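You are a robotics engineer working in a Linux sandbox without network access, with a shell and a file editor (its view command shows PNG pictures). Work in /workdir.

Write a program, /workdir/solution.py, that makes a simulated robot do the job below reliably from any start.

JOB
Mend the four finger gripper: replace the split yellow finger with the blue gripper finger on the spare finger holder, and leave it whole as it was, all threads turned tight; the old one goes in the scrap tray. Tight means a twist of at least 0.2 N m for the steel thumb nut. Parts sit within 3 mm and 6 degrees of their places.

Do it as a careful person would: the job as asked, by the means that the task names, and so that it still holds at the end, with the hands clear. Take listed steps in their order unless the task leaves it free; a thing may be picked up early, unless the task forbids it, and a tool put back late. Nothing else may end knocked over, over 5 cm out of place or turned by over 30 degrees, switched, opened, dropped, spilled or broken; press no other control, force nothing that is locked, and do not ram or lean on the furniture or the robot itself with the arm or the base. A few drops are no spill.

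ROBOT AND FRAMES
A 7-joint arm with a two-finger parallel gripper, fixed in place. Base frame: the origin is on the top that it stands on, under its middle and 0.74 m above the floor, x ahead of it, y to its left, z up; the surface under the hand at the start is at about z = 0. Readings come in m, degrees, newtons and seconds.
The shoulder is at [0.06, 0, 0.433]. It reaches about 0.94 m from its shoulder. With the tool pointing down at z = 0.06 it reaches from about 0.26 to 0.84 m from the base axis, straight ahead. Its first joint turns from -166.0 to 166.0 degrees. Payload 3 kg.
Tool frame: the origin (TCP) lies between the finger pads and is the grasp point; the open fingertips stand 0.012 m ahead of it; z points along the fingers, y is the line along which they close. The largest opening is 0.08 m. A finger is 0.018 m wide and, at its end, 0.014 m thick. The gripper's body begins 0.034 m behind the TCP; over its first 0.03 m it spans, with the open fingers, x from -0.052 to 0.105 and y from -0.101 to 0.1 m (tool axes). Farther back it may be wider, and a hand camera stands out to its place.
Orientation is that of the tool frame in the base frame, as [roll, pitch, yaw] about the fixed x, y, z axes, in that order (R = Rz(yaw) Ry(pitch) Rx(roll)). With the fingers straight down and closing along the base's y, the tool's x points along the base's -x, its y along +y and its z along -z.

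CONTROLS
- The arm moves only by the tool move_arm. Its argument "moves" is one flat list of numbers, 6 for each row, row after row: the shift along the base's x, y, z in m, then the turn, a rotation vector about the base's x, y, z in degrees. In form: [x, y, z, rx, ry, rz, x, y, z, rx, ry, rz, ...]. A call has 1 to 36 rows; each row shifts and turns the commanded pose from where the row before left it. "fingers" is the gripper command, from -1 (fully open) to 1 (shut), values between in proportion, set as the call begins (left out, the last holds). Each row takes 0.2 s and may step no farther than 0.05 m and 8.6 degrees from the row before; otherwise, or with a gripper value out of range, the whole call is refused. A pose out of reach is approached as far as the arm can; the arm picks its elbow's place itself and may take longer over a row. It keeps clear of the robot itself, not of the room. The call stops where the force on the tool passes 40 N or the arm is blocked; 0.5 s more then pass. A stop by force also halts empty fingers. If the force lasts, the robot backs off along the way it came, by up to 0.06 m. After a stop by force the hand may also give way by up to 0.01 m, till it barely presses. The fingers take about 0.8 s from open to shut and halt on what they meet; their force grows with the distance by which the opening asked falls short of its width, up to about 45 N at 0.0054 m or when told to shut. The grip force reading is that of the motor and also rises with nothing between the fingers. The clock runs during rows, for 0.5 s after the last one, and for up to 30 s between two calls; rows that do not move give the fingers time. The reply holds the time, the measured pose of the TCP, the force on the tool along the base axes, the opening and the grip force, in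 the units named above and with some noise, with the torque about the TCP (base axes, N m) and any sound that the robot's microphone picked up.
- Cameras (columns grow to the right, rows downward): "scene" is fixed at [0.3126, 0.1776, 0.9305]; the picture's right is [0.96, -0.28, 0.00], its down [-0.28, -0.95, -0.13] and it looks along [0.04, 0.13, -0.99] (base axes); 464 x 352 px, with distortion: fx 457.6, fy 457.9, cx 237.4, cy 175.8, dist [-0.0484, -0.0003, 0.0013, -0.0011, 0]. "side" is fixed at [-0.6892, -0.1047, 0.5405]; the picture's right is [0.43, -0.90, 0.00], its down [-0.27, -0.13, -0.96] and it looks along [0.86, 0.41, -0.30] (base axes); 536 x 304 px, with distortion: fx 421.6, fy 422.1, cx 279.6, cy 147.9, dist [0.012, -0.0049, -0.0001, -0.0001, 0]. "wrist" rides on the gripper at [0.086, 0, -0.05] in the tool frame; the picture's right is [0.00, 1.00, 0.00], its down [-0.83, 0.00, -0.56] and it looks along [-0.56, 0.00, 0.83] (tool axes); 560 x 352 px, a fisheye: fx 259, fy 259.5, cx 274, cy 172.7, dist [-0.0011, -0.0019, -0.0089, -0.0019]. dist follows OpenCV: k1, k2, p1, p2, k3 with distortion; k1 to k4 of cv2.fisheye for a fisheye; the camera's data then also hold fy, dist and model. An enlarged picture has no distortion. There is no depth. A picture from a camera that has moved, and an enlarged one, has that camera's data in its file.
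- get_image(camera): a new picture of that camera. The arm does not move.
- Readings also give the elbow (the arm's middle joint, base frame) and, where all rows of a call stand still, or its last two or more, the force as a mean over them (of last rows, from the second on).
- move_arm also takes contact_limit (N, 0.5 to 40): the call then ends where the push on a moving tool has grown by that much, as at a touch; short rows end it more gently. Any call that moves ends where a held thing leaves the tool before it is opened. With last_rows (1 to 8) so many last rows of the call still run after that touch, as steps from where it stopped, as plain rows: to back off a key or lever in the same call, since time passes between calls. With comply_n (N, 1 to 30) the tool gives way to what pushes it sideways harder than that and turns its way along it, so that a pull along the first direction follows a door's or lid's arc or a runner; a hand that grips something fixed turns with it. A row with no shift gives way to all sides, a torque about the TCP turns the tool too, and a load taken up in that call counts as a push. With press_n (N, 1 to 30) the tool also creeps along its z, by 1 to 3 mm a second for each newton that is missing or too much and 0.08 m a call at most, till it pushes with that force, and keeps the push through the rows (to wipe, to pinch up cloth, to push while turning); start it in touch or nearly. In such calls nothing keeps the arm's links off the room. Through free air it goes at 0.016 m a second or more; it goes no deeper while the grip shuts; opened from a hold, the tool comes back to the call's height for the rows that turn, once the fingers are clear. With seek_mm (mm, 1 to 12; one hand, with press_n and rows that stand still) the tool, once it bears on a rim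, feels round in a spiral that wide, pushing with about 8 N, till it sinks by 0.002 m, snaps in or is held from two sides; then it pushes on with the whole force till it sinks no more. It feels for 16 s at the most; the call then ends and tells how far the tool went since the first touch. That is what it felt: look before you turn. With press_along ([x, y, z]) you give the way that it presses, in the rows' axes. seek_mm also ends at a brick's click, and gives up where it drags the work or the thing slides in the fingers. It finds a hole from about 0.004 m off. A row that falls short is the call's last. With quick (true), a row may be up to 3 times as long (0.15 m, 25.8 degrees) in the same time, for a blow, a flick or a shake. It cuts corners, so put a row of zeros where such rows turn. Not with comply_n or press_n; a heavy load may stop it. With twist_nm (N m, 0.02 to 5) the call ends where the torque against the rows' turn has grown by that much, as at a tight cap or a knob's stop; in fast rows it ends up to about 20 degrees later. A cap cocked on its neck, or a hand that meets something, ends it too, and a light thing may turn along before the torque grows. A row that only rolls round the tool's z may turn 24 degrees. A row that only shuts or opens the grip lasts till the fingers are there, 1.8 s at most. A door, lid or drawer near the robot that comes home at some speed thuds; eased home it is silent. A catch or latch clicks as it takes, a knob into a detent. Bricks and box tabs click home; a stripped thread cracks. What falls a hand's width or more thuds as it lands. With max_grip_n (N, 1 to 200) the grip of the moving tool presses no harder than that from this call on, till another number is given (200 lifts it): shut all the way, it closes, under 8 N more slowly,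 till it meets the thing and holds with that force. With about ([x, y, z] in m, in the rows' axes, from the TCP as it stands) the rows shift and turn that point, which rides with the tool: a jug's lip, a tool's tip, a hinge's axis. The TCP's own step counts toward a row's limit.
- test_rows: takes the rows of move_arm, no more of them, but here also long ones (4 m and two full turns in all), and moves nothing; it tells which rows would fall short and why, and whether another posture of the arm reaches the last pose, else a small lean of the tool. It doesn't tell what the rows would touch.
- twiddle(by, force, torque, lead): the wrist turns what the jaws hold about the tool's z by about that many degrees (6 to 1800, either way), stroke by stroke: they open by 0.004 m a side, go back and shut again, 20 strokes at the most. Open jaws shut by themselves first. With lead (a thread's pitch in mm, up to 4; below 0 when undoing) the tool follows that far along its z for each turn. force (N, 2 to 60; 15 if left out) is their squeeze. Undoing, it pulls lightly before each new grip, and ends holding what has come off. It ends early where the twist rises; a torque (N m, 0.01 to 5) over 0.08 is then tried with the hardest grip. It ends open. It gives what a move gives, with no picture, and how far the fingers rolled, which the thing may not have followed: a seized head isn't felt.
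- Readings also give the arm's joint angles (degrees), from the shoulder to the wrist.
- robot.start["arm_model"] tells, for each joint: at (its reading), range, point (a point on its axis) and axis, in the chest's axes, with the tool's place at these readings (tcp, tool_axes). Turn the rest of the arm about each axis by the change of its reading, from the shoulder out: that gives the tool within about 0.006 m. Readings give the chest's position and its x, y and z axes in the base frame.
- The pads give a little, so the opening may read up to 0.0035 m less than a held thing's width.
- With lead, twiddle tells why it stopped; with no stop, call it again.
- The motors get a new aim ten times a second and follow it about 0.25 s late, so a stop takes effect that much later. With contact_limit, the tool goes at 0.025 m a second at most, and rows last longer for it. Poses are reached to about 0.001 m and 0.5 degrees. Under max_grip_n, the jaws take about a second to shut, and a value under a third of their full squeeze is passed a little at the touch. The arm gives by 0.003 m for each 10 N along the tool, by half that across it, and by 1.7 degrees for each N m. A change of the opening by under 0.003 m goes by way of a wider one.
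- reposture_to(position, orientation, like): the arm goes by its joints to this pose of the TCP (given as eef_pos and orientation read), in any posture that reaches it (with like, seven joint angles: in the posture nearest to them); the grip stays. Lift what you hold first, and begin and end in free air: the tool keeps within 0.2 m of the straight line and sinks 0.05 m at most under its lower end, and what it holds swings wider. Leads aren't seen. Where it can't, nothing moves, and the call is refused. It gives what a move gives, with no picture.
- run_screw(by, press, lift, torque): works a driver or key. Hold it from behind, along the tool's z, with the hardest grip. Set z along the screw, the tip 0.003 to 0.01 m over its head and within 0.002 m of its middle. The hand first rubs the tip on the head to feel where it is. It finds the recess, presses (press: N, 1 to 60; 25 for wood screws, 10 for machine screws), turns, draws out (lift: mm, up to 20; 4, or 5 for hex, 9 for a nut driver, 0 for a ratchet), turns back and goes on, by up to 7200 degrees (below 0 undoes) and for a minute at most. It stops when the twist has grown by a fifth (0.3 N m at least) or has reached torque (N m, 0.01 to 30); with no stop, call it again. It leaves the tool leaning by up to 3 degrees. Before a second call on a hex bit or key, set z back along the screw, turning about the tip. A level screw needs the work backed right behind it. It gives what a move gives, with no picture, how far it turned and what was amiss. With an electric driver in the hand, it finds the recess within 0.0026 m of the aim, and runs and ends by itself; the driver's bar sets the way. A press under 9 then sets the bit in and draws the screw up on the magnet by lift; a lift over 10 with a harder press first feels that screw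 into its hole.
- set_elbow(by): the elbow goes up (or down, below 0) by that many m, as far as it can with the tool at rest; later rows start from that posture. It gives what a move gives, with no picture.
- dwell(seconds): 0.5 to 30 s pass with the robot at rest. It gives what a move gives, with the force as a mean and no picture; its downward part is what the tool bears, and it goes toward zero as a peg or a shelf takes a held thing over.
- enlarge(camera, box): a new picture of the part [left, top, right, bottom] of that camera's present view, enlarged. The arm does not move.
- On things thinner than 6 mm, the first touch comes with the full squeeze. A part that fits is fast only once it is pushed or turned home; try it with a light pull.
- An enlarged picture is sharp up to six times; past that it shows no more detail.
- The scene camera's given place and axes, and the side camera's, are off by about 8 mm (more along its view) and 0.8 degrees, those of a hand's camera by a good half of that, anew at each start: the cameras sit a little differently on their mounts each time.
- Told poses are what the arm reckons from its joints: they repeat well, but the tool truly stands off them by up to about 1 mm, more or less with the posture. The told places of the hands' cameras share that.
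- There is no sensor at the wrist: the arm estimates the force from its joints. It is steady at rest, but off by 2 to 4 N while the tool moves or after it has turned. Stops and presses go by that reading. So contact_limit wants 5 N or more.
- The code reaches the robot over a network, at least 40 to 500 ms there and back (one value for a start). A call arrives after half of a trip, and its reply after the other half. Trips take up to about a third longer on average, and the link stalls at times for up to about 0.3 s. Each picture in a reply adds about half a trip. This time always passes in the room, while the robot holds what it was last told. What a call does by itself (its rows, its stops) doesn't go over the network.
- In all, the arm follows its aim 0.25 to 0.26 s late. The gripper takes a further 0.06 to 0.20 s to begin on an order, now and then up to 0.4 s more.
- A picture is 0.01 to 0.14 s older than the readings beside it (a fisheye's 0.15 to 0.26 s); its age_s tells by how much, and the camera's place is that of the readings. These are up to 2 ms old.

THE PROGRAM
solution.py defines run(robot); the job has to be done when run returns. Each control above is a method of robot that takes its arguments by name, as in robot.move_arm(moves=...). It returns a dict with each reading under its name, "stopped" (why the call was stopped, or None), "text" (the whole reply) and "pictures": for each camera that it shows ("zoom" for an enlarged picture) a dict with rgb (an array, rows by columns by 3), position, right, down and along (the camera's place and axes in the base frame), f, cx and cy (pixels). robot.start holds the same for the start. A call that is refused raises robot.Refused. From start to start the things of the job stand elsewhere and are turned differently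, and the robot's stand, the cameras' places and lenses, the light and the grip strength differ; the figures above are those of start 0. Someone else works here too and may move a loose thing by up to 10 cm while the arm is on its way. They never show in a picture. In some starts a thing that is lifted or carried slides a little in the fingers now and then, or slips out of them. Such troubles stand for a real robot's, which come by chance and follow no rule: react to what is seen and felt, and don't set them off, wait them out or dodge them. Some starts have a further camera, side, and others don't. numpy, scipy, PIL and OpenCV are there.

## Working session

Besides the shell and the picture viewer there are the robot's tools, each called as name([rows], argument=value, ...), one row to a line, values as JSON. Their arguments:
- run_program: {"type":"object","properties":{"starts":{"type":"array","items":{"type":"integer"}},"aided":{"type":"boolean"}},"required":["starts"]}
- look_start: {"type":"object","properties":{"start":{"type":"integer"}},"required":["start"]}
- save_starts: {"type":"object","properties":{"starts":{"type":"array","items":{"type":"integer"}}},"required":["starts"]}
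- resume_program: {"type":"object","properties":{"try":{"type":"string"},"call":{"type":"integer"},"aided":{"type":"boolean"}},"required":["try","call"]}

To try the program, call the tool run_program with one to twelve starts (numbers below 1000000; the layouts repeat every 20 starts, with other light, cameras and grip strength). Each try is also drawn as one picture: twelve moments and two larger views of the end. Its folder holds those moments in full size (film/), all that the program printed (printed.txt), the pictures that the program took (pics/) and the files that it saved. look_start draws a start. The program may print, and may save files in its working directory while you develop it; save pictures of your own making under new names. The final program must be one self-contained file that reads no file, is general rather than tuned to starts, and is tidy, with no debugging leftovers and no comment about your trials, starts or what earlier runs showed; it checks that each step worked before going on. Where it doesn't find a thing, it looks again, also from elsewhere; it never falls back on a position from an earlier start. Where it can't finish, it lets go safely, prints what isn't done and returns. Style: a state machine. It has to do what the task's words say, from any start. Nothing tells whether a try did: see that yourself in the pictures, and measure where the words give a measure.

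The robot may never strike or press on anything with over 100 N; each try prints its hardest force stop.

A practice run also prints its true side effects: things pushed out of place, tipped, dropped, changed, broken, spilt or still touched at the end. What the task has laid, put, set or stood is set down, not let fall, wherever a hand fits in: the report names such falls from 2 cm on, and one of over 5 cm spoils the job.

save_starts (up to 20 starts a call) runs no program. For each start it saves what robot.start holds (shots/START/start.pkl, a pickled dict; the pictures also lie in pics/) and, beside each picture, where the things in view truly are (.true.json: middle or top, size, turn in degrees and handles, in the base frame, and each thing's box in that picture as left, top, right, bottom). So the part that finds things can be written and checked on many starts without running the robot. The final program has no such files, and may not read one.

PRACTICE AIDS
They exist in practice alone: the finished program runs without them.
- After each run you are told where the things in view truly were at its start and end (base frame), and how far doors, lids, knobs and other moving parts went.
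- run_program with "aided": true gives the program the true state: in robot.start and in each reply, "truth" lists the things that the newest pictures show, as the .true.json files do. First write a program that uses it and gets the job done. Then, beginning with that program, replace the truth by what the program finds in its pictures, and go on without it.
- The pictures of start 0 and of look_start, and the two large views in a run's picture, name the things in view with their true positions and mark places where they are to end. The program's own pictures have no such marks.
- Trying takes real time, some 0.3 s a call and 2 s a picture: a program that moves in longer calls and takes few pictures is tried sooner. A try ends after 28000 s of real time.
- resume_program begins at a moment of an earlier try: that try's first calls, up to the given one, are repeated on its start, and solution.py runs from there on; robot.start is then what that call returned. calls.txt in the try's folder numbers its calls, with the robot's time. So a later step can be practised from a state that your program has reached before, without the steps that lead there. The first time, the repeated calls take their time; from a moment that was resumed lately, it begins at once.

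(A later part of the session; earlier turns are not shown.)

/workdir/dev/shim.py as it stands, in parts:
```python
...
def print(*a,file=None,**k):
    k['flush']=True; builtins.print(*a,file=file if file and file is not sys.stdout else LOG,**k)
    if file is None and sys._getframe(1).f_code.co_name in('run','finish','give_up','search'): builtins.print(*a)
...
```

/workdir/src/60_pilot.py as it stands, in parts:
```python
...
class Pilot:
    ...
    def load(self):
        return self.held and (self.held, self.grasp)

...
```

```bash
cd /workdir; cat src/40_vision.py src/45_finding.py
```

```text
# ---------------------------------------------------------------- pictures

class View:
    """A picture with its camera's pose, and with `screens`: things that ride in front of the camera."""

    def __init__(self, picture, frame=None, screens=()):
        self.rgb = np.asarray(picture["rgb"])
        self.size = np.array(self.rgb.shape[1::-1])
        if frame is None:
            frame = pose(picture["position"])
            frame[:3, :3] = Rotation.from_matrix(np.array([picture[axis] for axis in ("right", "down", "along")]).T).as_matrix()
        self.frame, self.screens = frame, list(screens)
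        self.focal = np.array([picture["f"], picture.get("fy", picture["f"])])
        self.centre = np.array([picture["cx"], picture["cy"]])
        self.fisheye = picture.get("model") == "fisheye"
        self.lens = np.array(picture.get("dist", np.zeros(5)), float)
        self.blurs = {}

    def relative_to(self, origin):
        view, back = copy.copy(self), inverse(origin)
        view.frame, view.screens = back @ self.frame, [(shape, back @ place) for shape, place in self.screens]
        return view

    @property
    def eye(self):
        return self.frame[:3, 3]

    def spread(self, angle):
        """Distance from the picture's centre, in focal lengths, at this angle off the camera's axis."""
        if self.fisheye:
            return angle * np.polyval([*self.lens[::-1], 1], angle ** 2)
        return np.tan(angle) * np.polyval([*self.lens[1::-1], 1], np.tan(angle) ** 2)

    def project(self, points):
        x, y, z = np.moveaxis((points - self.eye) @ self.frame[:3, :3], -1, 0)
        radius = np.hypot(x, y) + 1e-12
        length = self.spread(np.minimum(np.arctan2(radius, z), 1.4 if self.fisheye else 1.1))
        return np.stack([x, y], -1) * (length / radius)[..., None] * self.focal + self.centre

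    def ray(self, pixel):
        offset = (pixel - self.centre) / self.focal
        angles = np.linspace(0, 1.1, 500)
        angle = np.interp(np.linalg.norm(offset), self.spread(angles), angles)
        return self.frame[:3, :3] @ np.r_[np.sin(angle) * unit(offset), np.cos(angle)]

    def spot(self, pixel, z):
        """The point at height z that the pixel shows."""
        ray = self.ray(pixel)
        return self.eye + ray * (z - self.eye[2]) / min(ray[2], -0.05)

    def scale(self, point):
        """Pixels to a metre at this point."""
        return np.linalg.norm(np.diff(self.project(point + np.outer([0, 0.001], self.frame[:3, 0])), axis=0)) / 0.001

    def paint(self, things, grow=0):
        """Mask of the pixels that the things cover."""
        mask = np.zeros(self.size[::-1], np.uint8)
        for shape, place in things:
            pixels = np.rint(8 * self.project(apply(place, shape.vertices))).astype(np.int32)
            for corners in np.split(pixels, np.cumsum([len(corners) for corners in shape.corners])[:-1]):
                cv2.fillConvexPoly(mask, cv2.convexHull(corners), 1, cv2.LINE_8, 3)
        return grown(mask, grow)

    @cached_property
    def shades(self):
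        """For each pixel: the logarithms of red over green and of blue over green."""
        red, green, blue = cv2.split(np.log(cv2.GaussianBlur(self.rgb.astype(np.float32), (0, 0), 0.8) + 6))
        return np.dstack([red - green, blue - green])

    def shows(self, pixels, border=3):
        inside = ((pixels > border) & (pixels < self.size - 1 - border)).all(-1)
        if self.fisheye:
            inside &= np.linalg.norm(pixels - self.centre, axis=-1) < self.focal[0]
        return inside

    def hidden(self, points, screens, slack):
        hidden = np.zeros(len(points), bool)
        for shape, place in screens:
            back = inverse(place)
            hidden |= shape.hides(apply(back, points), apply(back, self.eye), slack)
        return hidden

    def blurred(self, sigma):
        key = round(2 * np.log2(max(sigma, 0.7)))
        if key not in self.blurs:
            self.blurs[key] = cv2.GaussianBlur(np.sqrt(self.rgb.astype(np.float32) + 10), (0, 0), 2 ** (key / 2))
        return self.blurs[key]


def grown(mask, pixels):
    return cv2.dilate(mask.astype(np.uint8), np.ones((2 * int(pixels) + 1,) * 2, np.uint8)) > 0


def sample(image, pixels):
    grid = pixels.reshape(len(pixels), -1, 2).astype(np.float32)
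    values = cv2.remap(image, grid, None, cv2.INTER_LINEAR, borderMode=cv2.BORDER_REPLICATE)
    return values.reshape(pixels.shape[:-1] + image.shape[2:])


def visible_edges(view, things, screens):
    """Points on the edges and outlines of the things that the view shows, with their directions."""
    points, tangents = [], []
    for shape, place in things:
        flanks, normals = apply(place, shape.flanks[:, :3]), shape.flanks[:, 3:] @ place[:3, :3].T
        rays = unit(flanks - view.eye)
        grazing = np.abs((rays * normals).sum(1)) < 0.06 * np.linalg.norm(np.cross(rays, place[:3, 2]), axis=1)
        points += [apply(place, shape.edges), flanks[grazing]]
        tangents += [shape.tangents @ place[:3, :3].T, unit(np.cross(rays, normals)[grazing])]
    points, tangents = np.vstack(points), np.vstack(tangents)
    keep = view.shows(view.project(points)) & (np.abs((unit(points - view.eye) * tangents).sum(1)) < 0.95)
    points, tangents = points[keep], tangents[keep]
    keep = ~view.hidden(points, things, -0.0005) & ~view.hidden(points, screens, -0.0003) & ~view.hidden(points, view.screens, 0.001)
    return points[keep], tangents[keep]


OFFSETS = np.linspace(-1, 1, 41)


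def edge_profiles(view, things, screens, origin, reach):
    """For each edge point, the contrast found across it within `reach`, and how the point answers to
    a shift and turn of the things (6 columns) and of the camera (6 columns)."""
    points, tangents = visible_edges(view, things, screens)
    if len(points) < 2:
        return np.zeros((0, len(OFFSETS))), np.zeros((0, 12)), np.zeros(0)
    across = unit(np.cross(tangents, points - view.eye))
    pixels = view.project(points)
    lengthwise = unit(view.project(points + 1e-4 * tangents) - pixels)
    normal = lengthwise[:, ::-1] * (1, -1)
    scale = ((view.project(points + 1e-4 * across) - pixels) * normal).sum(1) / 1e-4
    blur = max(0.7, np.median(np.abs(scale)) * reach / 20)
    line = pixels[:, None] + (scale * reach)[:, None, None] * OFFSETS[:, None] * normal[:, None]
    image, step, side = view.blurred(blur), blur * normal[:, None], 2 * blur * lengthwise[:, None]
    change = sum(sample(image, line + k * side + step) - sample(image, line + k * side - step) for k in (-1, 0, 1)) / 3
    drift = (sample(image, line + side / 2) - sample(image, line - side / 2))
    contrast = np.maximum(np.linalg.norm(change, axis=2) - np.linalg.norm(drift, axis=2), 0) * view.shows(line)
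    axes = view.frame[:3, :3]
    answer = np.hstack([across, np.cross(points - origin, across), -across @ axes, -np.cross(points - view.eye, across) @ axes])
    answer[:, [3, 4, 5, 9, 10, 11]] *= np.pi / 180
    return contrast, answer, 1 / np.abs(scale)


def best_shift(contrast, answer, reach):
    """The change, in units of its likely size, that lays the most edge points on edges."""
    strength = np.pad(contrast / (contrast + 1.0), ((0, 0), (1, 1)))
    rows, random = np.arange(len(strength)), np.random.default_rng(0)
    tries = np.vstack([np.zeros(answer.shape[1]), random.uniform(-1, 1, (2500, answer.shape[1]))])
    for spread in (0.2, 0.1, 0.05, 0.02):
        columns = np.clip(np.rint((tries @ answer.T / reach + 1) * (len(OFFSETS) - 1) / 2) + 1, 0, len(OFFSETS) + 1)
        score = strength[rows, columns.astype(int)].mean(1) * (1 - 0.03 * (tries ** 2).sum(1))
        best = tries[np.argsort(-score)[:20]]
        tries = np.vstack([best, np.repeat(best, 30, 0) + spread * random.normal(size=(600, answer.shape[1]))])
    return best[0]


def nearest_edges(contrast, reach):
    """How far from each point the likeliest edge lies, and how clear it is."""
    peaks = (contrast[:, 1:-1] > contrast[:, :-2]) & (contrast[:, 1:-1] >= contrast[:, 2:])
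    clear = peaks * contrast[:, 1:-1] / (contrast[:, 1:-1] + 0.4)
    column = np.argmax(clear * np.exp(-2 * OFFSETS[1:-1] ** 2), 1)
    rows = np.arange(len(contrast))
    before, at, after = (contrast[rows, column + k] for k in (0, 1, 2))
    between_samples = np.clip((after - before) / (2 * (2 * at - before - after) + 1e-9), -0.5, 0.5)
    return reach * (OFFSETS[column + 1] + between_samples * (OFFSETS[1] - OFFSETS[0])), clear[rows, column]


def fit(parts, place, views, doubt, screens=(), camera_doubt=(0, 0)):
    """Pose at which the edges of the parts (shapes with poses relative to `place`) match the views.

    `doubt` tells how far `place` may be off along and about the base axes (m, degrees); with
    `camera_doubt` the camera's mount is corrected too. Also gives the share of the edges that was found.
    """
    doubt = np.r_[doubt, np.repeat(camera_doubt, 3)]
    free, total = doubt > 0, np.zeros(np.count_nonzero(doubt))
    reach, searched = None, 0
    for remaining in range(7, -1, -1):
        things = [(shape, place @ offset) for shape, offset in parts]

        def measure(distance):
            found = [edge_profiles(view, things, screens, place[:3, 3], distance) for view in views]
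            contrast, answer, pixel = (np.concatenate(column) for column in zip(*found))
            return contrast, answer[:, free] * doubt[free], pixel

        if reach is None:
            _, answer, pixel = measure(0.002)
            if len(answer) < 12:
                return place, 0.0
            finest = max(0.0007, 2.5 * np.median(pixel))
            reach = first = max(finest, 1.2 * np.percentile(np.linalg.norm(answer, axis=1), 90))
        contrast, answer, pixel = measure(reach)
        if len(answer) < 12:
            return place, 0.0
        distance, clear = nearest_edges(contrast, reach)
        noise = np.hypot(0.00015, 0.6 * pixel)
        if remaining == 0:
            return place, float(np.mean((clear > 0.45) & (np.abs(distance) < 2 * noise)))
        if searched < 2 and reach > 1.5 * finest:
            change = best_shift(contrast, answer * reach / first, reach) * reach / first
            searched += 1
        else:
            change = np.zeros(len(total))
            for _ in range(6):
                weight = clear ** 2 / (noise ** 2 + (distance - answer @ change) ** 2) / 4
                normal = (answer.T * weight) @ answer + np.eye(len(total))
                change = np.linalg.solve(normal, (answer.T * weight) @ distance - total)
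        total += change
        step = np.zeros(12)
        step[free] = change * doubt[free]
        place = pose(place[:3, 3] + step[:3], step[3:6]) @ pose(-place[:3, 3]) @ place
        for view in views:
            view.frame = view.frame @ pose(step[6:9], step[9:])
        reach = max(finest, reach / 2.5)


def reconcile(parts, place, views):
    """Pose of the parts, which stand on the table, on which all views agree once their camera's mount is corrected."""
    rows, sides, turns = [np.diag([0.05, 0.05, 3, 0.1, 0.1, 0.05])], [np.zeros(6)], []
    for view in views:
        fits = [fit(parts, pose(depth * view.frame[:3, 2]) @ place, [view], (0.012, 0.012, 0.01, 0, 0, 4)) for depth in (-0.01, 0.01)]
        seen, support = max(fits, key=lambda found: found[1])
        shift, turn = difference(place, seen)
        rows.append(support ** 3 * np.hstack([np.eye(3), -view.frame[:3, :3]]))
        sides.append(support ** 3 * shift)
        turns.append(turn[2])
    shift = np.linalg.lstsq(np.vstack(rows), np.concatenate(sides), rcond=None)[0]
    place = at_height(pose(shift[:3]) @ spun(place, np.median(turns)), 0)
    for view in views:
        view.frame = view.frame @ pose(shift[3:])
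    for doubt, camera_doubt in (((0.002, 0.002, 0.001, 0, 0, 1), (0.003, 0.8)), ((0.001, 0.001, 0.001, 0, 0, 0.5), (0.001, 0.3))):
        place = fit(parts, place, views, doubt, camera_doubt=camera_doubt)[0]
    return place


# ---------------------------------------------------------------- finding things by colour

def greenish_shade(view):
    """A first guess at the table's shade in this view."""
    shades = view.shades.reshape(-1, 2)
    return np.median(shades[np.argsort(shades[:, 0] + 0.3 * shades[:, 1])[:len(shades) // 4]], 0)


def colours(view, table):
    """Masks of the colours in the view, told by how they differ from the table's shade."""
    red, blue = np.moveaxis(view.shades - table, -1, 0)
    green = np.minimum(np.hypot(red, blue), np.hypot(red + 0.04, blue + 0.05)) < 0.08       # in shadow it is a deeper green
    light = view.rgb[..., 1] > 0.35 * np.percentile(np.r_[view.rgb[green, 1], 0], 85)
    masks = {"blue": (blue - red > 0.2) & (blue > 0.12), "red": (red > 0.6) & (red + 2 * blue > 0),
             "yellow": (red > 0.25) & (red - blue > 0.62) & (red + 2 * blue <= 0)}
    return {**masks, "table": green & light, "plain": ~np.any([green, *masks.values()], 0)}


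def highlights(view, width):
    """Mask of the patches, narrower than `width` pixels, that are lighter than what is around them."""
    grey = cv2.GaussianBlur(view.rgb.mean(2).astype(np.float32), (0, 0), 0.8)
    return grey > 1.3 * cv2.morphologyEx(grey, cv2.MORPH_OPEN, np.ones((int(width) | 1,) * 2, np.uint8)) + 8


def blobs(mask, least):
    """Middles and areas of the mask's patches, the largest first."""
    _, _, stats, middles = cv2.connectedComponentsWithStats(mask.astype(np.uint8))
    areas = stats[1:, cv2.CC_STAT_AREA]
    return [(middles[1 + i], areas[i]) for i in np.argsort(-areas) if areas[i] >= least]


def slot_pose(slot):
    return yawed(90 * np.sign(slot[1]), (*slot, POCKET_Z))


def find_gripper(view):
    """Score (up to 1), rough pose and split finger's slot for the best match of the whole gripper in the view."""
    masks = {name: cv2.GaussianBlur(mask.astype(np.float32), (0, 0), 1.0) for name, mask in colours(view, greenish_shade(view)).items()}
    stem = np.array([(x, y, z) for x, y in circle(0.005, count=3) for z in np.linspace(0.025, 0.09, 5)])
    tabs = level(np.array(list(product((-0.095, -0.085, -0.05, 0.05, 0.085, 0.095), (-0.011, 0.011)))), 0.08)
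    around = level(np.array([*product((-0.095, 0.095), (-0.045, 0.045)), (-0.125, 0), (0.125, 0)]), 0.08)
    random, best = np.random.default_rng(0), (0.0, None, None)
    for (pixel, _), split in product(blobs(masks["yellow"] > 0.5, 8)[:12], [slot for slot in SLOTS if slot[1] > 0]):
        samples = [(apply(slot_pose(slot), stem), "yellow" if slot == split else "blue") for slot in SLOTS]
        samples += [(tabs, "plain"), (around, "table")]
        tries = np.c_[random.normal(view.spot(pixel, 0.125)[:2], 0.012, (1500, 2)), random.uniform(-np.pi, np.pi, 1500)]
        for spread in (0.004, 0.002, 0.001, 0):
            cos, sin, shares = np.cos(tries[:, 2:]), np.sin(tries[:, 2:]), []
            for points, colour in samples:
                x, y, z = (points - (*split, 0)).T
                placed = np.stack([tries[:, :1] + cos * x - sin * y, tries[:, 1:2] + sin * x + cos * y, z + 0 * cos], -1)
                pixels = view.project(placed)
                shares.append((sample(masks[colour], pixels) * view.shows(pixels)).mean(1))
            score = np.mean(np.sqrt(shares), 0) ** 2
            x, y, yaw = tries[np.argmax(score)]
            tries = np.repeat(tries[np.argsort(-score)[:20]], 25, 0) + random.normal(size=(500, 3)) * spread * (1, 1, 25)
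        if score.max() > best[0]:
            best = (score.max(), yawed(np.degrees(yaw), (x, y, 0)) @ pose((-split[0], -split[1], 0)), split)
    return best


def coloured(shape, place):
    """What shows the thing's own colour. Of a steel nut that is only the top: its flanks mirror the table."""
    if shape is NUT:
        place = raised(np.diag([1, 1, 0, 1]) @ place, apply(place, shape.vertices)[:, 2].max() - 0.001)
    return [(shape, place)]


class Match:
    """Tells how well a shape's outline fits the patch of its colour in a view; `skip` masks what can't be judged."""

    def __init__(self, view, shape, colour, skip):
        self.view, self.shape, self.colour, self.judged = view, shape, colour, ~skip

    def __call__(self, place):
        inside = self.view.paint([(self.shape, place)])
        rim = grown(inside, max(2, 0.004 * self.view.scale(place[:3, 3]))) & ~inside & self.judged
        if self.shape is NUT:
            inside = self.view.paint(coloured(self.shape, place))
        seen = inside & self.judged
        if seen.sum() < max(6, 0.15 * inside.sum()):
            return 0.24
        return self.colour[seen].mean() - self.colour[rim].sum() / (rim.sum() + 1)


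def climb(score, place, stride):
    """Shifts the place for as long as its score grows."""
    best = score(place)
    for size, step in product((1.0, 1.0, 0.5, 0.5, 0.25), level(circle(stride, count=4), 0)):
        if (value := score(trial := pose(size * step) @ place)) > best:
            best, place = value, trial
    return place


class TableMap:
    """Where bare table has been seen around the gripper, in the gripper's frame."""

    CELL, HALF = 0.005, 120

    def __init__(self, base):
        self.base = base
        steps = np.arange(-self.HALF, self.HALF + 1) * self.CELL
        self.points = apply(base, np.dstack([*np.meshgrid(steps, steps), np.zeros((len(steps),) * 2)]))
        self.votes = np.zeros(self.points.shape[:2])

    def add(self, view, table):
        pixels = view.project(self.points)
        self.votes += sample(table.astype(np.float32), pixels) * view.shows(pixels)

    def block(self, point):
        self.votes[np.linalg.norm(self.points[..., :2] - point[:2], axis=2) < 0.025] = -3

    def bare(self):
        bare = ndimage.binary_opening(ndimage.binary_closing(self.votes > 0.8), iterations=2)
        patches = ndimage.label(bare)[0]
        near = patches[self.HALF - 30:self.HALF + 30, self.HALF - 30:self.HALF + 30]
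        return patches == np.bincount(near[near > 0], minlength=2).argmax()

    def top(self, view):
        """Mask of the table's top in the view, with the small things on it but without its very edge."""
        beyond = ndimage.distance_transform_edt(~np.pad(self.bare(), 20)) > 16
        inner = (ndimage.distance_transform_edt(~beyond) > 19)[20:-20, 20:-20].astype(np.uint8)
        outlines = cv2.findContours(inner, cv2.RETR_EXTERNAL, cv2.CHAIN_APPROX_NONE)[0]
        outlines = [view.project(self.points[cells[:, 0, 1], cells[:, 0, 0]]).astype(np.int32) for cells in outlines]
        return cv2.fillPoly(np.zeros(view.size[::-1], np.uint8), outlines, 1) > 0

    def room(self, points):
        """Distance from each point to the nearest place not known as bare table."""
        distance = ndimage.distance_transform_edt(np.pad(self.bare()[1:-1, 1:-1], 1)) * self.CELL
        cells = np.clip(np.rint(apply(inverse(self.base), points)[..., :2] / self.CELL).astype(int) + self.HALF, 0, 2 * self.HALF)
        return distance[cells[..., 1], cells[..., 0]]

    def leaflet(self):
        """Pose of the leaflet's foot: the straight border of the table on that long side of the gripper where it is nearer."""
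        bare, columns, borders = self.bare(), np.arange(self.HALF - 36, self.HALF + 37), []
        for side in (-1, 1):
            strip = bare[self.HALF::side, columns]
            depth = (len(strip) - np.argmax(strip[::-1], 0)) * self.CELL * strip.any(0)
            x = (columns - self.HALF) * self.CELL
            lines = np.array(list(product(np.arange(-0.3, 0.3, 0.01), np.arange(0.07, 0.6, 0.003))))
            slope, middle = lines[np.argmax(np.exp(-((lines[:, :1] * x + lines[:, 1:] - depth) / 0.006) ** 2).sum(1))]
            borders.append((middle, yawed(np.degrees(np.arctan(side * slope)) + 90 * (side + 1), (0, side * middle, 0))))
        return self.base @ min(borders, key=HEAD)[1]
```

```bash
cd /workdir; cat src/65_eyes.py; cat dev/ov.py; cat t66.py; cat t59.py
```

```text
# ---------------------------------------------------------------- seeing the parts

class Eyes:
    """Keeps the places of the parts up to date, with the wrist camera."""

    def __init__(self, arm, pilot):
        self.arm, self.pilot = arm, pilot
        self.base = self.table_shade = self.map = None

    def overview(self, point, turn=0.0):
        """A wide view from high above the point, or from the nearest place that the arm reaches."""
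        outward = point[:2] - SHOULDER
        point = np.r_[SHOULDER + unit(outward) * np.clip(np.linalg.norm(outward), 0.33, 0.62), 0]
        self.pilot.go([(abs(extra) / 90, self.arm.facing(point, heading(-outward) + turn + extra, 25, 0.45), ())
                       for extra in (0, 40, -40, 90, -90, 180)])
        return self.arm.look()

    def find_base(self):
        """Rough pose of the gripper and its split finger's slot, as the wrist camera sees them from above."""
        robot = self.arm.robot
        views = [View(picture) for picture in robot.start["pictures"].values()]
        for azimuth in (0, 60, -60, 120, -120, None):
            score, base, _ = max(map(find_gripper, views), key=HEAD)
            if score > 0.55:
                view = self.overview(base[:3, 3])
                score, base, split = find_gripper(view)
                if score > 0.7:
                    return base, split, view
            if azimuth is not None:
                views = [self.overview(apply(yawed(azimuth), (0.5, 0, 0))), View(robot.get_image(camera="scene")["pictures"]["scene"])]
        raise Trouble("the gripper to be mended is nowhere to be seen")

    def map_bench(self, base, first):
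        """Finds the table's shade, its bare places and the leaflet."""
        views = [first] + [self.overview(apply(base, (x, y, 0)), turn) for x, y, turn in
                           ((0.16, 0.08, -25), (0.1, -0.05, 20), (-0.12, -0.04, 0), (-0.1, 0.1, -25))]
        ring = apply(base, level(np.vstack([circle(radius, count=90) for radius in (0.12, 0.14, 0.16)]), 0))
        shades = np.vstack([sample(view.shades, view.project(ring)) for view in views])
        company = (np.linalg.norm(shades[:, None] - shades[None], axis=2) < 0.04)
        self.table_shade = np.median(shades[company[company.sum(1).argmax()]], 0)
        self.map = TableMap(base)
        for view in views:
            self.map.add(view, colours(view, self.table_shade)["table"])
        self.pilot.leaflet = self.map.leaflet()
        return views

    def calibrate(self, base, group):
        """Exact pose of the gripper, and with it the true mount of the wrist camera, from views of the group all round."""
        views, centre = [], apply(base, (0, 0, 0.08))
        for lean in (35, 0, 20, 5):
            self.pilot.go_to_see(centre, 0.22, (lean,), views)
            views.append(self.arm.look())
        for _ in range(3):
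            base = reconcile(group, base, views)
            if min(fit(group, base, [view], (0.0001, 0.0001, 0, 0, 0, 0))[1] for view in views) > 0.62:
                self.base, self.arm.mount = base, inverse(self.arm.tool) @ views[-1].frame
                return
        raise Trouble("the gripper does not look as it should")

    def riders(self, view):
        """The jaws and what they hold."""
        return view.screens + ([(self.pilot.held.shape, self.arm.tool @ self.pilot.grasp)] if self.pilot.held else [])

    def matcher(self, view, part):
        """The part's colour in the view, leaving out where something else may hide it or be taken for it."""
        masks, scale = colours(view, self.table_shade), view.scale(self.base[:3, 3] + BODY_Z * UP)
        known = [other for other in self.pilot.parts if other is not part and other is not self.pilot.held and not other.lost]
        alike = [(other.shape, other.place) for other in known if other.shape in (part.shape, FINGER)
                 or other.kind.colour == part.kind.colour and other.kind is not RETAINER]
        colour, skip = masks[part.kind.colour], view.paint(alike + self.riders(view), 1 + 0.002 * scale)
        if part.kind.colour == "blue":
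            skip |= view.paint([(PORT, self.base)], 2)
        if part.kind.colour == "plain":
            plate = view.paint([(PLATE, other.place) for other in known if other.kind is RETAINER])
            skip |= (view.paint([(BODY, self.base)], 2) | ~self.map.top(view)) & ~plate
            skip |= grown(plate, 2) & grown(~plate, 2) | grown(masks["red"], 2) & ~masks["red"]
            colour = np.where(plate, (colour | masks["table"]) & highlights(view, 0.035 * scale), colour)
        return Match(view, part.shape, colour, skip)

    def watch(self, view):
        """Marks those loose parts as lost in whose place the view shows bare table. True if all are still there."""
        table = colours(view, self.table_shade)["table"] & ~view.paint(self.riders(view), 3)
        self.map.add(view, table)
        for part in self.pilot.parts:
            if not part.lost and part is not self.pilot.held and part.shape.bottom(part.place) < 0.02:
                if view.shows(view.project(part.shape.middle(part.place)), 10):
                    inside = ~grown(~view.paint(coloured(part.shape, part.place)), 2)
                    part.lost = inside.sum() > 20 and table[inside].mean() > 0.35
        return not self.pilot.missing()

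    def resting(self, part, pixels):
        """All poses in which the part could rest with its middle at these pixels, each in its view."""
        places = []
        for support, (rest, period) in product((0.0, TRAY_FLOOR, 0.008, BODY_Z, 0.08), part.kind.rests):
            height = support + part.shape.middle(rest)[2] - part.shape.bottom(rest)
            middle = np.mean([view.spot(pixel, height) for view, pixel in pixels], 0)
            if abs(self.support_under(part, middle) - support) < 0.002 and STAND.gap(middle[None]) > 0:
                turned = [yawed(yaw) @ rest for yaw in np.arange(0, max(period, 1), 15)]
                places += [pose(middle - part.shape.middle(rest)) @ rest for rest in turned]
        return places

    def support_under(self, part, point):
        """Height of what lies beneath the point."""
        tops = [0.0]
        for shape, place in self.pilot.things(part):
            top = {BODY: BODY_Z, PLATE: 0.004, TRAY: TRAY_FLOOR}.get(shape)
            if top and shape.gap(np.r_[apply(inverse(place), point)[:2], top - 0.001][None]) < 0:
                tops.append(place[2, 3] + top)
        return max(tops)

    def sightings(self, view, part):
        """Points at which the view shows a patch like the part, the likeliest first."""
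        match, found = self.matcher(view, part), []
        mask = ndimage.binary_opening(match.colour & match.judged) & view.shows(np.dstack(np.indices(view.size[::-1])[::-1]))
        for pixel, area in blobs(mask, 12)[:30]:
            point = view.spot(pixel, 0.02)
            size = np.sqrt(area) / view.scale(point) / part.shape.size
            if 0.12 < size < 1 and np.linalg.norm(point[:2] - SHOULDER) < 0.85 and apply(inverse(self.pilot.leaflet), point)[1] > -0.01:
                score, place = max(((match(place), place) for place in self.resting(part, [(view, pixel)])), key=HEAD, default=(0, None))
                if score > 0.25:
                    found.append(((0 if part.place is None else apart(place, part.place)) - score, part.shape.middle(place)))
        return [point for _, point in sorted(found, key=HEAD)]

    def examine(self, part, point):
        """Looks at the point from two sides. True if the part lies there, in whatever way; its place is then known."""
        views = []
        for _ in range(2):
            self.pilot.go_to_see(point, 0.17 + part.shape.size / 2, (0, 20), views, part)
            views.append(self.arm.look(point[None], 0.6 * part.shape.size + 0.025))
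        score, place = self.recognise(part, point, views)
        if score > 1.0:
            part.place, part.lost = place, False
        return not part.lost

    def recognise(self, part, point, views):
        """Score (up to 2) and pose of the best match of the part's colour and edges near the point."""
        matches, pixels, askew = [self.matcher(view, part) for view in views], [], []
        for match in matches:
            if patches := blobs(ndimage.binary_opening(match.colour & match.judged, iterations=2), 30)[:4]:
                near = match.view.project(point)
                pixels.append((match.view, max(patches, key=lambda patch: np.sqrt(patch[1]) - np.linalg.norm(patch[0] - near))[0]))
        if part.seat is not None and np.linalg.norm(point[:2] - part.seat[:2, 3]) < 0.04:
            for rise, pitch in product(np.arange(0, part.kind.entry, 0.005), (0,) if part.round else (0, -6, 6, -12, 12)):
                askew.append(raised(part.seat, rise) @ pose(turn=(0, pitch, 0)))
        best = self.best_of(part, askew + (self.resting(part, pixels) if pixels else []), matches)
        for pixel in pixels if best[0] < 1.3 else ():       # in one view the patch may run into something else
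            best = max(best, self.best_of(part, self.resting(part, [pixel]), matches), key=HEAD)
        return best

    def best_of(self, part, guesses, matches):
        """Score and corrected pose of the best guess. Those that match the colour best are tried, in each stance."""
        def colour_score(place):
            return np.mean([match(place) for match in matches])

        scored = sorted(((colour_score(place), place) for place in guesses), key=lambda entry: -entry[0])
        scored = [(score, place) for score, place in scored if score > max(0.15, scored[0][0] - 0.35)]
        stances = [[place for _, place in scored if round(tilt_of(place) / 90) == stance][:7] for stance in range(3)]
        views, best = [match.view for match in matches], (0.0, None)
        for place in sum(stances, []):
            place = climb(colour_score, place, max(0.003, 0.025 * part.shape.size))
            loose = 6 if part.shape.bottom(place) > 0.02 else 1.5
            place, support = fit([(part.shape, SAME)], place, views, (0.003, 0.003, 0.0005 * loose, loose, loose, 9), self.pilot.things(part))
            best = max(best, (support + colour_score(place), place), key=HEAD)
        return best

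    def confirm(self, part, views=None):
        """Checks a part near its known place, by a close look unless views are given. True if it is there; the place is then corrected."""
        views = views or [self.arm.look(apply(part.place, part.shape.vertices), 0.015)]
        doubt = (0.003, 0.003, 0, 0, 0, 4)
        if part.mounted:
            doubt = (0.0005, 0.0005, 0.003, 0.3, 0.3, 0) if part.round else (0.001, 0.001, 0.002, 1, 1, 2)
        place, support = fit([(part.shape, SAME)], part.place, views, doubt, self.pilot.things(part))
        match = max(self.matcher(view, part)(place) for view in views)
        part.lost = support < 0.35 or support + match < 0.8
        if not part.lost:
            part.place = place
            if part.mounted and part.seated and abs(place[2, 3] - part.seat[2, 3]) < 0.0018:
                part.place = pose(views[0].spot(views[0].project(place[:3, 3]), part.seat[2, 3]) - place[:3, 3]) @ levelled(place)
        return not part.lost

    def look_at_hand(self, *places):
        """A close look at the held part, and at these other places for it."""
        outlines = [apply(place, self.pilot.held.shape.vertices) for place in (self.arm.tool @ self.pilot.grasp, *places)]
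        return self.arm.look(np.vstack(outlines), 0.012)

    def locate_in_hand(self, view):
        """The pose of the held part in the jaws."""
        part, grasp, tool = self.pilot.held, self.pilot.grasp, self.arm.tool
        screens = [(shape, inverse(tool) @ place) for shape, place in self.pilot.things()]
        for doubt, enough in (((0.002, 0.0007, 0.002, 1.5, 4, 2), 0.6), ((0.005, 0.001, 0.006, 3, 14, 4), 0.45)):
            shift, support = fit([(part.shape, grasp)], SAME, [view.relative_to(tool)], doubt, screens)
            if support > enough:
                slide, turn = difference(grasp, shift @ grasp)
                return pose(slide) @ grasp if part.round and np.linalg.norm(turn) < 3.5 else shift @ grasp
        part.lost = True
        raise Trouble(f"the {part.name} does not sit in the jaws as it should")

    def moved_in_hand(self):
        """Whether the held part has slid or turned in the jaws; its pose there is then corrected."""
        grasp = self.locate_in_hand(self.look_at_hand())
        slide, turn = difference(self.pilot.grasp, grasp)
        if moved := np.linalg.norm(slide) > 0.0015 or np.linalg.norm(turn) > 1.3:
            self.pilot.grasp = grasp
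        return moved

    def seat_offset(self, view):
        """By how much this view shows the held part's seat off its known place."""
        part, whole = self.pilot.held, self.pilot.fixtures + [(other.shape, other.seat) for other in self.pilot.parts]
        guides = {FINGER: (BODY,), SPACER: (STUD, PLATE), NUT: (STUD, SPACER)}[part.shape]
        group = [(shape, inverse(part.seat) @ place) for shape, place in whole if shape in guides]
        screens = [(shape, place) for shape, place in self.pilot.things() if shape not in guides] + self.riders(view)
        seat, support = fit(group, part.seat, [view], (0.002, 0.002, 0.0007, 0, 0, 0.7), screens)
        if support < 0.4:
            raise Trouble(f"the seat of the {part.name} does not look as it should")
        return (seat - part.seat)[:3, 3] * (1, 1, 0)
import pickle,glob,sys,time,json
from mont import mont
for f in sorted(glob.glob('src/*.py')): exec(open(f).read())
np.set_printoptions(precision=4,suppress=True,linewidth=200)
L=lambda f:pickle.load(open(f,'rb'))
def truth(s):
    th={}
    for f in sorted(glob.glob(f'shots/{s%20}/pics/*.true.json')):
        for t in json.load(open(f))['things']:
            th[(t['name'],tuple(t.get('centre',t.get('top'))))]=t
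    return th
def true_base(s): return yawed(45,[np.array(k[1]) for k in truth(s) if k[0]=='retainer plate'][0]*[1,1,0])
def draw(v,things,screens=(),k=2,wire=(),crop=None):
    im=cv2.resize(np.ascontiguousarray(v.rgb[...,::-1]),None,fx=k,fy=k,interpolation=cv2.INTER_CUBIC)
    if things:
        P,T=visible_edges(v,things,screens)
        for p in v.project(P): cv2.circle(im,tuple(int(x) for x in np.round(((p+0.5)*k-0.5)*8)),8,(255,0,255),-1,cv2.LINE_AA,3)
    for sh,pl in wire:
        for c in sh.corners:
            h=cv2.convexHull(np.round((v.project(apply(pl,c))+0.5)*k).astype(np.int32)); cv2.polylines(im,[h],True,(0,255,255),1,cv2.LINE_AA)
    if crop:
        c=((v.project(P).min(0)+v.project(P).max(0))/2*k).astype(int); x,y=np.clip(c-crop//2,0,np.maximum(np.array(im.shape[1::-1])-crop,0)); im=im[y:y+crop,x:x+crop]
    return im
def classes(m):
    im=np.zeros(m['table'].shape+(3,),np.uint8)
    for n,c in dict(table=(60,140,60),blue=(255,100,0),red=(0,0,255),yellow=(0,220,255),plain=(140,140,140)).items(): im[m[n]]=c
    return im
def LV(f):
    v=object.__new__(View); v.__dict__.update(L(f)); v.screens=jaws(v.tool,v.opening); return v
def SN(path):
    src=open('dev/shim.py').read(); g=globals(); g['PX']=None
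    exec(src[src.index('def restore'):src.index('class Halt')],g)
    return restore(open(sorted(glob.glob(path+'*.snap'))[-1],'rb').read())
exec(open('dev/ov.py').read())
import re,ast
def rows(d):
    for l in open(d+'/moves.txt'):
        m=re.match(r'(\d+) (\S+) (\w+) (\d+) (\{.*?\}) (\[.*?\]) (\[.*?\]) F (\[.*?\]) T (\[.*?\]) op (\S+) (\S+) j (\[.*?\])(.*)',l)
        if m:
            T=pose(eval(m[6])); T[:3,:3]=Rotation.from_euler('xyz',eval(m[7]),degrees=True).as_matrix()
            yield int(m[1]),m[3],T,np.array(eval(m[8])),np.array(eval(m[12]))
if __name__=='__main__':
  for d,lf in (('runs/048_start339',(0.526,0.158,-130)),):
    job=SN(d+'/s0040_reach'); p=job.pilot; B=job.eyes.base
    LF=yawed(lf[2]+180,(*lf[:2],0))@pose((0,0.0965,0)); E=inverse(LF)@p.leaflet; print('estimated foot in true frame',E[:3,3],heading(E[:3,0]))
    out=[]
    for n,k,T,F,j in rows(d):
        palm=p.hand(T,0.04)[0]; q=apply(inverse(LF),palm); g=LEAFLET.gap(q); i=np.argmin(0.84*q[:,1]+0.54*q[:,2])
        balls=apply(inverse(LF),p.model.links(j[None]))[0]; bg=np.where(balls[:,2]<0.33,0.84*balls[:,1]+0.54*balls[:,2]-LINK,1)
        out.append((n,k,round(g,4),q[i].round(3),round(bg.min(),3),int(bg.argmin()),F))
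    for o in sorted(out,key=lambda o:o[2])[:8]: print(o)
    for o in sorted(out,key=lambda o:o[4])[:5]: print(o)
exec(open('dev/ov.py').read())
import os
def first_fail(run):
    fs=sorted(glob.glob(run+'/s*_recover.snap')); 
    for f in fs:
        g=f.replace('recover','reach')
        if os.path.exists(g): return g[:-5]
for run in sys.argv[1:]:
    f=first_fail(run); job=SN(f); B=job.eyes.base; part=job.part; pl=job.planner; pilot=job.pilot
    print('==',f,part.name,'due',job.due.name,'kept',None if pl.kept is None else (inverse(B)@pl.kept)[:2,3])
    LF=inverse(B)@pilot.leaflet; print('leaflet',LF[:2,3],heading(LF[:3,0]))
    for p in pilot.parts:
        if not p.mounted: Q=inverse(B)@p.place; print('   ',p.name,Q[:3,3],'%.0f'%heading(Q[:3,0]),p.lost)
    t=time.time(); G=list(islice(pl.grips(part,False),8)); print('grips',len(G),time.time()-t)
    for cost,tool,width in G:
        T=inverse(B)@tool; grasp=inverse(tool)@part.place
        t=time.time(); Ls=list(islice(job.landings(part,tool,grasp,width),3))
        print('  %.2f'%cost,T[:3,3],'yaw %.0f lean %.0f'%(heading(T[:3,0]),np.degrees(np.arcsin(T[2,0]))),'landings',[(round(c,2),(inverse(B)@P)[:2,3].round(3),s.__name__) for c,P,s in Ls],'%.1fs'%(time.time()-t))
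    m=job.eyes.map; im=np.dstack([m.bare()*np.uint8(120)]*3); im[...,1]+=(m.votes>0.8)*np.uint8(80); k=4; im=cv2.resize(im,None,fx=k,fy=k,interpolation=cv2.INTER_NEAREST)
    for sh,P in pilot.things()+([(PLATE,pl.kept)] if pl.kept is not None else []):
        for c in sh.corners:
            q=(apply(inverse(B)@P,c)[:,:2]/m.CELL+m.HALF+0.5)*k; cv2.polylines(im,[cv2.convexHull(q.astype(np.int32))],True,(0,0,255),1)
    cv2.imwrite('v/m_%s.png'%run[-3:],im[::-1][220:720,130:830])
```

```bash
cd /workdir; ls runs/048_start339 | grep -v '^v0\|^s0' ; ls runs/048_start339/film; cat runs/048_start339/log.txt | cut -c1-200 | sed -n 1,140p
```

```text
calls.txt
film
film.png
log.txt
moves.txt
pics
printed.txt
solution.py
00_0s.png
01_35s.png
02_66s.png
03_122s.png
04_155s.png
05_221s.png
06_275s.png
07_386s.png
08_478s.png
09_705s.png
10_832s.png
11_933s.png
[0 t0 cpu0] survey  
   fit reconcile [18] q 0.88 [-0.4  1.3 -4. ] [ 0.   0.  -1.2]
   fit reconcile [18] q 0.88 [-0.1  1.3 16. ] [ 0.   0.  -1.2]
   fit reconcile [21] q 0.86 [ 1.9  2.3 -3.3] [ 0.   0.  -1.4]
   fit reconcile [21] q 0.85 [-7.3 -4.2 13.3] [ 0.   0.  -1.4]
   fit reconcile [24] q 0.92 [ 0.5  1.6 -4. ] [ 0.   0.  -1.2]
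   fit reconcile [24] q 0.91 [-3.5 -1.3 15.4] [ 0.   0.  -1.2]
   fit reconcile [27] q 0.93 [-3.5 15.8 -3.1] [ 0.   0.  -1.2]
   fit reconcile [27] q 0.92 [ 4.   9.6 14.4] [ 0.   0.  -1.2]
   fit reconcile [18, 21, 24, 27] q 0.89 [-0.1 -0.1  0.2] [0.  0.  0.4]
   fit reconcile [18, 21, 24, 27] q 0.89 [-0. -0.  0.] [0.  0.  0.1]
   fit <genexpr> [18] q 0.88 [-0.   0.1  0. ] [0. 0. 0.]
   fit <genexpr> [21] q 0.87 [ 0. -0.  0.] [0. 0. 0.]
   fit <genexpr> [24] q 0.91 [-0. -0.  0.] [0. 0. 0.]
   fit <genexpr> [27] q 0.92 [-0. -0.  0.] [0. 0. 0.]
[27 t51 cpu6] search  
   fit best_of [30, 33] q 0.95 [ 1.1 -1.8 -0. ] [ 0.2 -0.4  6.4]
   fit best_of [30, 33] q 0.94 [ 2.2  0.5 -0. ] [ 0.3 -0.4 -8.6]
   fit best_of [30, 33] q 0.79 [ 1.9  4.9 -0.4] [ 0.1 -0.8 20.1]
   fit best_of [30, 33] q 0.31 [-1.6 -0.8  0. ] [-0.3  0.6 -9.9]
   fit best_of [30, 33] q 0.14 [ 4.4 -2.6 -0.3] [-0.4 -1.5  4.1]
   fit best_of [30, 33] q 0.17 [-0.7 -1.6 -0.2] [-1.1 -0.5 -5.6]
   fit best_of [30, 33] q 0.18 [ 1.  -0.1 -0.2] [ 0.5 -0.5  6.2]
   recognise scrap tray [30, 33] [501.8 432.5  15. ] 1.88 [489.7 434.6  -0. ] yaw 141.4 tilt 0.5
[33 t67 cpu7] search  
   fit best_of [37, 40] q 0.77 [ 0.2 -0.   0. ] [ 0.6 -0.6 -3.3]
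   fit best_of [37, 40] q 0.76 [ 0.2 -0.7  0. ] [ 0.7 -0.8 11.1]
   fit best_of [37, 40] q 0.76 [0.2 0.6 0. ] [  0.1  -0.4 -17.6]
   fit best_of [37, 40] q 0.80 [-0.5 -1.4  0.2] [ 0.1  0.2 20.5]
   fit best_of [37, 40] q 0.45 [-0.2 -0.2 -0.1] [ 0.1 -0.4 -5.3]
   fit best_of [37, 40] q 0.62 [-2.8 -1.5  0.1] [ 0.5 -0.7 -3.2]
   fit best_of [37, 40] q 0.54 [-0.9 -0.  -0.1] [ 0.4  1.2 12.7]
   recognise spare blue finger [37, 40] [313.6 149.3  49. ] 1.71 [305.5 152.6   0.2] yaw -159.5 tilt 0.2
[40 t88 cpu10] reach far thumb nut 
   fit confirm [45] q 0.93 [-0.   0.3  0.5] [-0. -0. -0.]
[47 t110 cpu17] loosen far thumb nut 
[148 t329 cpu18] lift far thumb nut 
[151 t333 cpu18] carry far thumb nut 
[154 t339 cpu19] set_down far thumb nut -> [413.5 533.8   7.5] yaw 45.0 tilt 0.0
   fit locate_in_hand [155] q 0.99 [ 0.3 -0.1  0.3] [-0.1  0.3 -0. ]
   touch 159 at [413.8 534.6  18.5] for 11.7 set_down
[159 t348 cpu19] release far thumb nut 
   fit confirm [164] q 0.93 [-0.4  0.8  0. ] [0.  0.  0.1]
[164 t354 cpu19] reach near thumb nut 
   fit confirm [169] q 0.95 [ 0.4 -0.4  0.3] [0. 0. 0.]
[171 t373 cpu24] loosen near thumb nut 
[272 t595 cpu25] lift near thumb nut 
[275 t598 cpu25] carry near thumb nut 
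[278 t605 cpu26] set_down near thumb nut -> [173.2 321.5   7.5] yaw 45.0 tilt 0.0
   fit locate_in_hand [279] q 0.91 [-0.2  0.3  0.1] [-0.1  0.1 -0.1]
   touch 283 at [172.9 321.1  18.3] for 11.6 set_down
[283 t613 cpu27] release near thumb nut 
   fit confirm [288] q 0.87 [ 0.1 -1.   0. ] [ 0.  -0.   0.1]
[288 t620 cpu27] reach near spacer 
   fit confirm [293] q 0.98 [ 0.4 -0.2  0.6] [-0.  0. -0.]
[295 t645 cpu41] lift near spacer 
[298 t650 cpu41] carry near spacer 
[301 t657 cpu42] set_down near spacer -> [244.  222.6   5. ] yaw -15.0 tilt 0.0
   fit locate_in_hand [302] q 0.71 [-0.2 -0.1 -0.4] [ 0.1 -2.8  0.1]
   touch 306 at [244.  222.7  14.8] for 8.5 set_down
[306 t664 cpu42] release near spacer 
   fit confirm [311] q 0.98 [-0.3  0.   0. ] [0. 0. 0.]
[311 t670 cpu43] reach far spacer 
   fit confirm [316] q 0.98 [-0.5  0.6  0.9] [-0.  0. -0.]
   touch 318 at [419.1 370.8  95.9] for 94.7 reach
reach: the jaws met something on their way round the far spacer
[318 t711 cpu70] recover far spacer 
[320 t719 cpu70] search  
   fit best_of [326, 329] q 0.88 [-0.1  0.5  0.4] [ 1.1  0.5 -0.1]
   fit best_of [326, 329] q 0.86 [-0.2  0.2  0.5] [1.  0.6 0.1]
   fit best_of [326, 329] q 0.88 [-1.6  3.5 -4.5] [ 1.1  0.8 -0. ]
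   fit best_of [326, 329] q 0.00 [0. 0. 0.] [0. 0. 0.]
   fit best_of [326, 329] q 0.50 [-0.7  1.4 -2.2] [-3.8 -3.4 -0.1]
   fit best_of [326, 329] q 0.29 [-0.3 -2.6 -0.1] [-4.3  1.2  1.7]
   fit best_of [326, 329] q 0.25 [ 0.4 -2.9 -0. ] [ 2.   0.7 10.7]
   fit best_of [326, 329] q 0.42 [-0.1  0.6  1.4] [-0.6 -0.2  0.6]
   fit best_of [326, 329] q 0.31 [-0.5 -2.9 -0.7] [-0.8  0.4  0.4]
   fit best_of [326, 329] q 0.37 [1.2 0.  0.1] [-0.5 -0.1 11.7]
   fit best_of [326, 329] q 0.41 [ 0.4  0.  -5. ] [ 0.4  0.3 -3.9]
   fit best_of [326, 329] q 0.35 [ 2.8 -1.8  0. ] [ 0.8  1.2 -4.9]
   recognise far spacer [326, 329] [419.3 369.8  85.2] 1.34 [418.4 370.3  85.5] yaw 44.9 tilt 1.2
[329 t734 cpu72] reach far spacer 
   fit confirm [334] q 0.98 [ 0.3 -0.2  1. ] [-0.1 -0.  -0. ]
[336 t757 cpu82] lift far spacer 
[339 t762 cpu82] carry far spacer 
[342 t769 cpu82] set_down far spacer -> [569.1 519.7   5. ] yaw 45.0 tilt 0.0
   fit locate_in_hand [343] q 0.62 [ 0.2  0.1 -0.2] [ 0.1 -3.3  0. ]
   touch 347 at [570.2 520.1  14.3] for 7.9 set_down
[347 t777 cpu82] release far spacer 
   fit confirm [352] q 0.99 [-0.1 -0.4  0. ] [ 0. -0. -0.]
[352 t783 cpu82] reach retainer plate 
   fit confirm [357] q 0.92 [ 0.  -0.1  0.2] [0.1 0.1 0.2]
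[359 t797 cpu84] lift retainer plate 
   fit locate_in_hand [396] q 0.97 [-0.   0.5  0.2] [-0.1 -0.4 -0.2]
[396 t832 cpu85] carry retainer plate 
[397 t839 cpu85] set_down retainer plate -> [286.3 434.7   4. ] yaw 45.4 tilt 0.0
   fit locate_in_hand [399] q 0.94 [0.1 0.  0.1] [ 0.  -0.2 -0. ]
   touch 403 at [332.2 481.2  14.7] for 8.2 set_down
[403 t848 cpu85] release retainer plate 
   fit confirm [408] q 0.78 [0.3 0.  0. ] [0.  0.  0.1]
[408 t854 cpu85] reach split yellow finger 
   fit confirm [413] q 0.84 [-0.5  0.4  0.9] [0.1 0.1 0.1]
[415 t867 cpu86] lift split yellow finger 
[418 t872 cpu86] carry split yellow finger 
   sound 419 ['heard: thud']
carry: the part slipped out of the jaws
[419 t876 cpu86] recover split yellow finger 
[421 t878 cpu86] search  
   fit best_of [427, 430] q 0.76 [-0.1  4.8 -0.1] [ 0.6  0.7 -6.6]
   fit best_of [427, 430] q 0.81 [ 0.1  3.3 -0.6] [ 0.1  0.1 -3.8]
   fit best_of [427, 430] q 0.24 [-1.4 -0.9  0.1] [-0.1 -0.3 -3. ]
   fit best_of [427, 430] q 0.78 [ 0.3  4.2 -0.5] [-0.4  0.  -5.9]
   fit best_of [427, 430] q 0.31 [-1.3 -3.2  0.3] [-0.1  0.5 -4.8]
   fit best_of [427, 430] q 0.37 [2.  4.  0.1] [0.1 1.4 6.4]
   fit best_of [427, 430] q 0.83 [-0.8 -6.6 -0.6] [ 0.1 -1.6  8.5]
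   recognise split yellow finger [427, 430] [388.5 404.2  11.4] 1.65 [342.2 409.6  14.2] yaw -16.2 tilt 92.4
[430 t897 cpu88] inspect  
   fit confirm [433, 436] q 0.95 [0.5 0.5 0.6] [-0.3  0.   0.6]
   fit confirm [433, 436] q 0.90 [ 0.8  0.9 -0.3] [ 0.5 -1.   0.7]
   fit confirm [433, 436] q 0.87 [-0.1  0.5  0. ] [ 0.3 -0.  -0.2]
[436 t910 cpu88] reach split yellow finger 
reach: the arm has no way to get there
[436 t910 cpu88] recover split yellow finger 
[438 t913 cpu88] reach split yellow finger 
reach: the arm has no way to get there
[438 t913 cpu88] recover split yellow finger 
[440 t915 cpu88] reach split yellow finger 
reach: the arm has no way to get there
[440 t915 cpu88] recover split yellow finger 
[442 t918 cpu88] reach split yellow finger 
reach: the arm has no way to get there
[442 t918 cpu89] recover split yellow finger 
[444 t920 cpu89] reach split yellow finger 
reach: the arm has no way to get there
[444 t920 cpu89] recover split yellow finger 
[446 t922 cpu89] reach split yellow finger 
reach: the arm has no way to get there
[446 t922 cpu89] recover split yellow finger 
[448 t924 cpu89] reach split yellow finger 
reach: the arm has no way to get there
```

```bash
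cd /workdir; python3 t66.py; python3 - <<'E'
import json,glob
for f in sorted(glob.glob('shots/19/pics/*.true.json'))[:1]:
    for t in json.load(open(f))['things']: print(t)
E
```

```text
estimated foot in true frame [ 0.0146 -0.0178  0.    ] -0.20605797309140078
(348, 'move_arm', np.float64(0.0234), array([ 0.32 , -0.001,  0.045]), np.float64(0.136), 3, array([ 0.4, -0.3, -1.9]))
(347, 'move_arm', np.float64(0.0235), array([ 0.32 , -0.001,  0.045]), np.float64(0.136), 3, array([-1.2, -0.4, -1.5]))
(346, 'move_arm', np.float64(0.0237), array([ 0.32 , -0.001,  0.045]), np.float64(0.136), 3, array([-1.3,  1.7,  2. ]))
(345, 'move_arm', np.float64(0.0254), array([ 0.319, -0.001,  0.049]), np.float64(0.138), 3, array([ 0.5, -1.9, -0.4]))
(1, 'move_arm', 0.03, array([0.051, 0.036, 0.384]), np.float64(1.0), 0, array([-0.5, -1.1, -0.1]))
(2, 'dwell', 0.03, array([0.051, 0.036, 0.384]), np.float64(1.0), 0, array([-0.4, -1. ,  0.6]))
(4, 'move_arm', 0.03, array([0.166, 0.086, 0.383]), np.float64(1.0), 0, array([ 0. , -1.8,  1.5]))
(5, 'dwell', 0.03, array([0.166, 0.086, 0.383]), np.float64(1.0), 0, array([-0.2, -2.1,  1.1]))
(180, 'move_arm', np.float64(0.03), array([-0.015,  0.03 ,  0.138]), np.float64(0.106), 4, array([ 2. , -1.8,  7.2]))
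(174, 'move_arm', np.float64(0.03), array([-0.016,  0.031,  0.137]), np.float64(0.107), 4, array([2.7, 1.4, 1.2]))
(177, 'move_arm', np.float64(0.03), array([-0.016,  0.031,  0.137]), np.float64(0.107), 4, array([6.5, 0.1, 0.1]))
(183, 'move_arm', np.float64(0.03), array([-0.015,  0.031,  0.137]), np.float64(0.108), 4, array([-1.1, -0.3,  6.4]))
(186, 'move_arm', np.float64(0.03), array([-0.016,  0.031,  0.137]), np.float64(0.109), 4, array([2.8, 0.4, 1.3]))
{'name': 'blue gripper finger', 'centre': [0.368, 0.354, 0.115], 'size': [0.026, 0.026, 0.098], 'yaw': 135.0, 'tilt': 0, 'foot_top_z': [0.066, 0.164], 'box': [220, 153, 231, 177]}
{'name': 'blue gripper finger', 'centre': [0.306, 0.153, 0.049], 'size': [0.026, 0.026, 0.098], 'yaw': -153.0, 'tilt': 0, 'foot_top_z': [0.0, 0.098], 'box': [295, 101, 309, 128]}
{'name': 'blue gripper finger', 'centre': [0.403, 0.318, 0.115], 'size': [0.026, 0.026, 0.098], 'yaw': -45.0, 'tilt': 0, 'foot_top_z': [0.066, 0.164], 'box': [215, 131, 227, 152]}
{'name': 'blue gripper finger', 'centre': [0.375, 0.29, 0.115], 'size': [0.026, 0.026, 0.098], 'yaw': -45.0, 'tilt': 0, 'foot_top_z': [0.066, 0.164], 'box': [235, 127, 247, 149]}
{'name': 'retainer plate', 'centre': [0.371, 0.322, 0.076], 'size': [0.204, 0.09, 0.008], 'yaw': -135.0, 'tilt': 0, 'foot_top_z': [0.072, 0.08], 'box': [181, 133, 285, 183]}
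{'name': 'red spacer', 'centre': [0.419, 0.37, 0.085], 'size': [0.02, 0.02, 0.01], 'yaw': -135.0, 'tilt': 0, 'foot_top_z': [0.08, 0.09]}
{'name': 'red spacer', 'centre': [0.323, 0.274, 0.085], 'size': [0.02, 0.02, 0.01], 'yaw': -135.0, 'tilt': 0, 'foot_top_z': [0.08, 0.09]}
{'name': 'steel thumb nut', 'centre': [0.419, 0.37, 0.097], 'size': [0.026, 0.026, 0.015], 'yaw': -135.0, 'tilt': 0, 'foot_top_z': [0.09, 0.105], 'box': [192, 153, 205, 167]}
{'name': 'steel thumb nut', 'centre': [0.323, 0.274, 0.097], 'size': [0.026, 0.026, 0.015], 'yaw': -135.0, 'tilt': 0, 'foot_top_z': [0.09, 0.105], 'box': [261, 140, 275, 155]}
{'name': 'split yellow finger', 'centre': [0.339, 0.325, 0.115], 'size': [0.026, 0.026, 0.098], 'yaw': 135.0, 'tilt': 0, 'foot_top_z': [0.066, 0.164], 'box': [239, 149, 252, 172]}
{'name': 'mend scrap', 'top': [0.489, 0.436, 0.004], 'size': [0.144, 0.104], 'yaw': -39.0}
{'name': 'spare finger holder', 'centre': [0.131, 0.223, 0.007], 'size': [0.06, 0.06, 0.014], 'yaw': -135.0, 'tilt': 0, 'foot_top_z': [0.0, 0.014], 'box': [342, 183, 372, 208]}
{'name': 'scrap tray', 'centre': [0.489, 0.436, 0.015], 'size': [0.15, 0.11, 0.03], 'yaw': -39.0, 'tilt': 0, 'foot_top_z': [0.0, 0.03], 'box': [121, 139, 190, 221]}
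{'name': 'gripper leaflet', 'centre': [0.526, 0.158, 0.133], 'size': [0.42, 0.193, 0.265], 'yaw': -130.0, 'tilt': 0, 'foot_top_z': [0.0, 0.265], 'box': [84, -9, 319, 136]}
```

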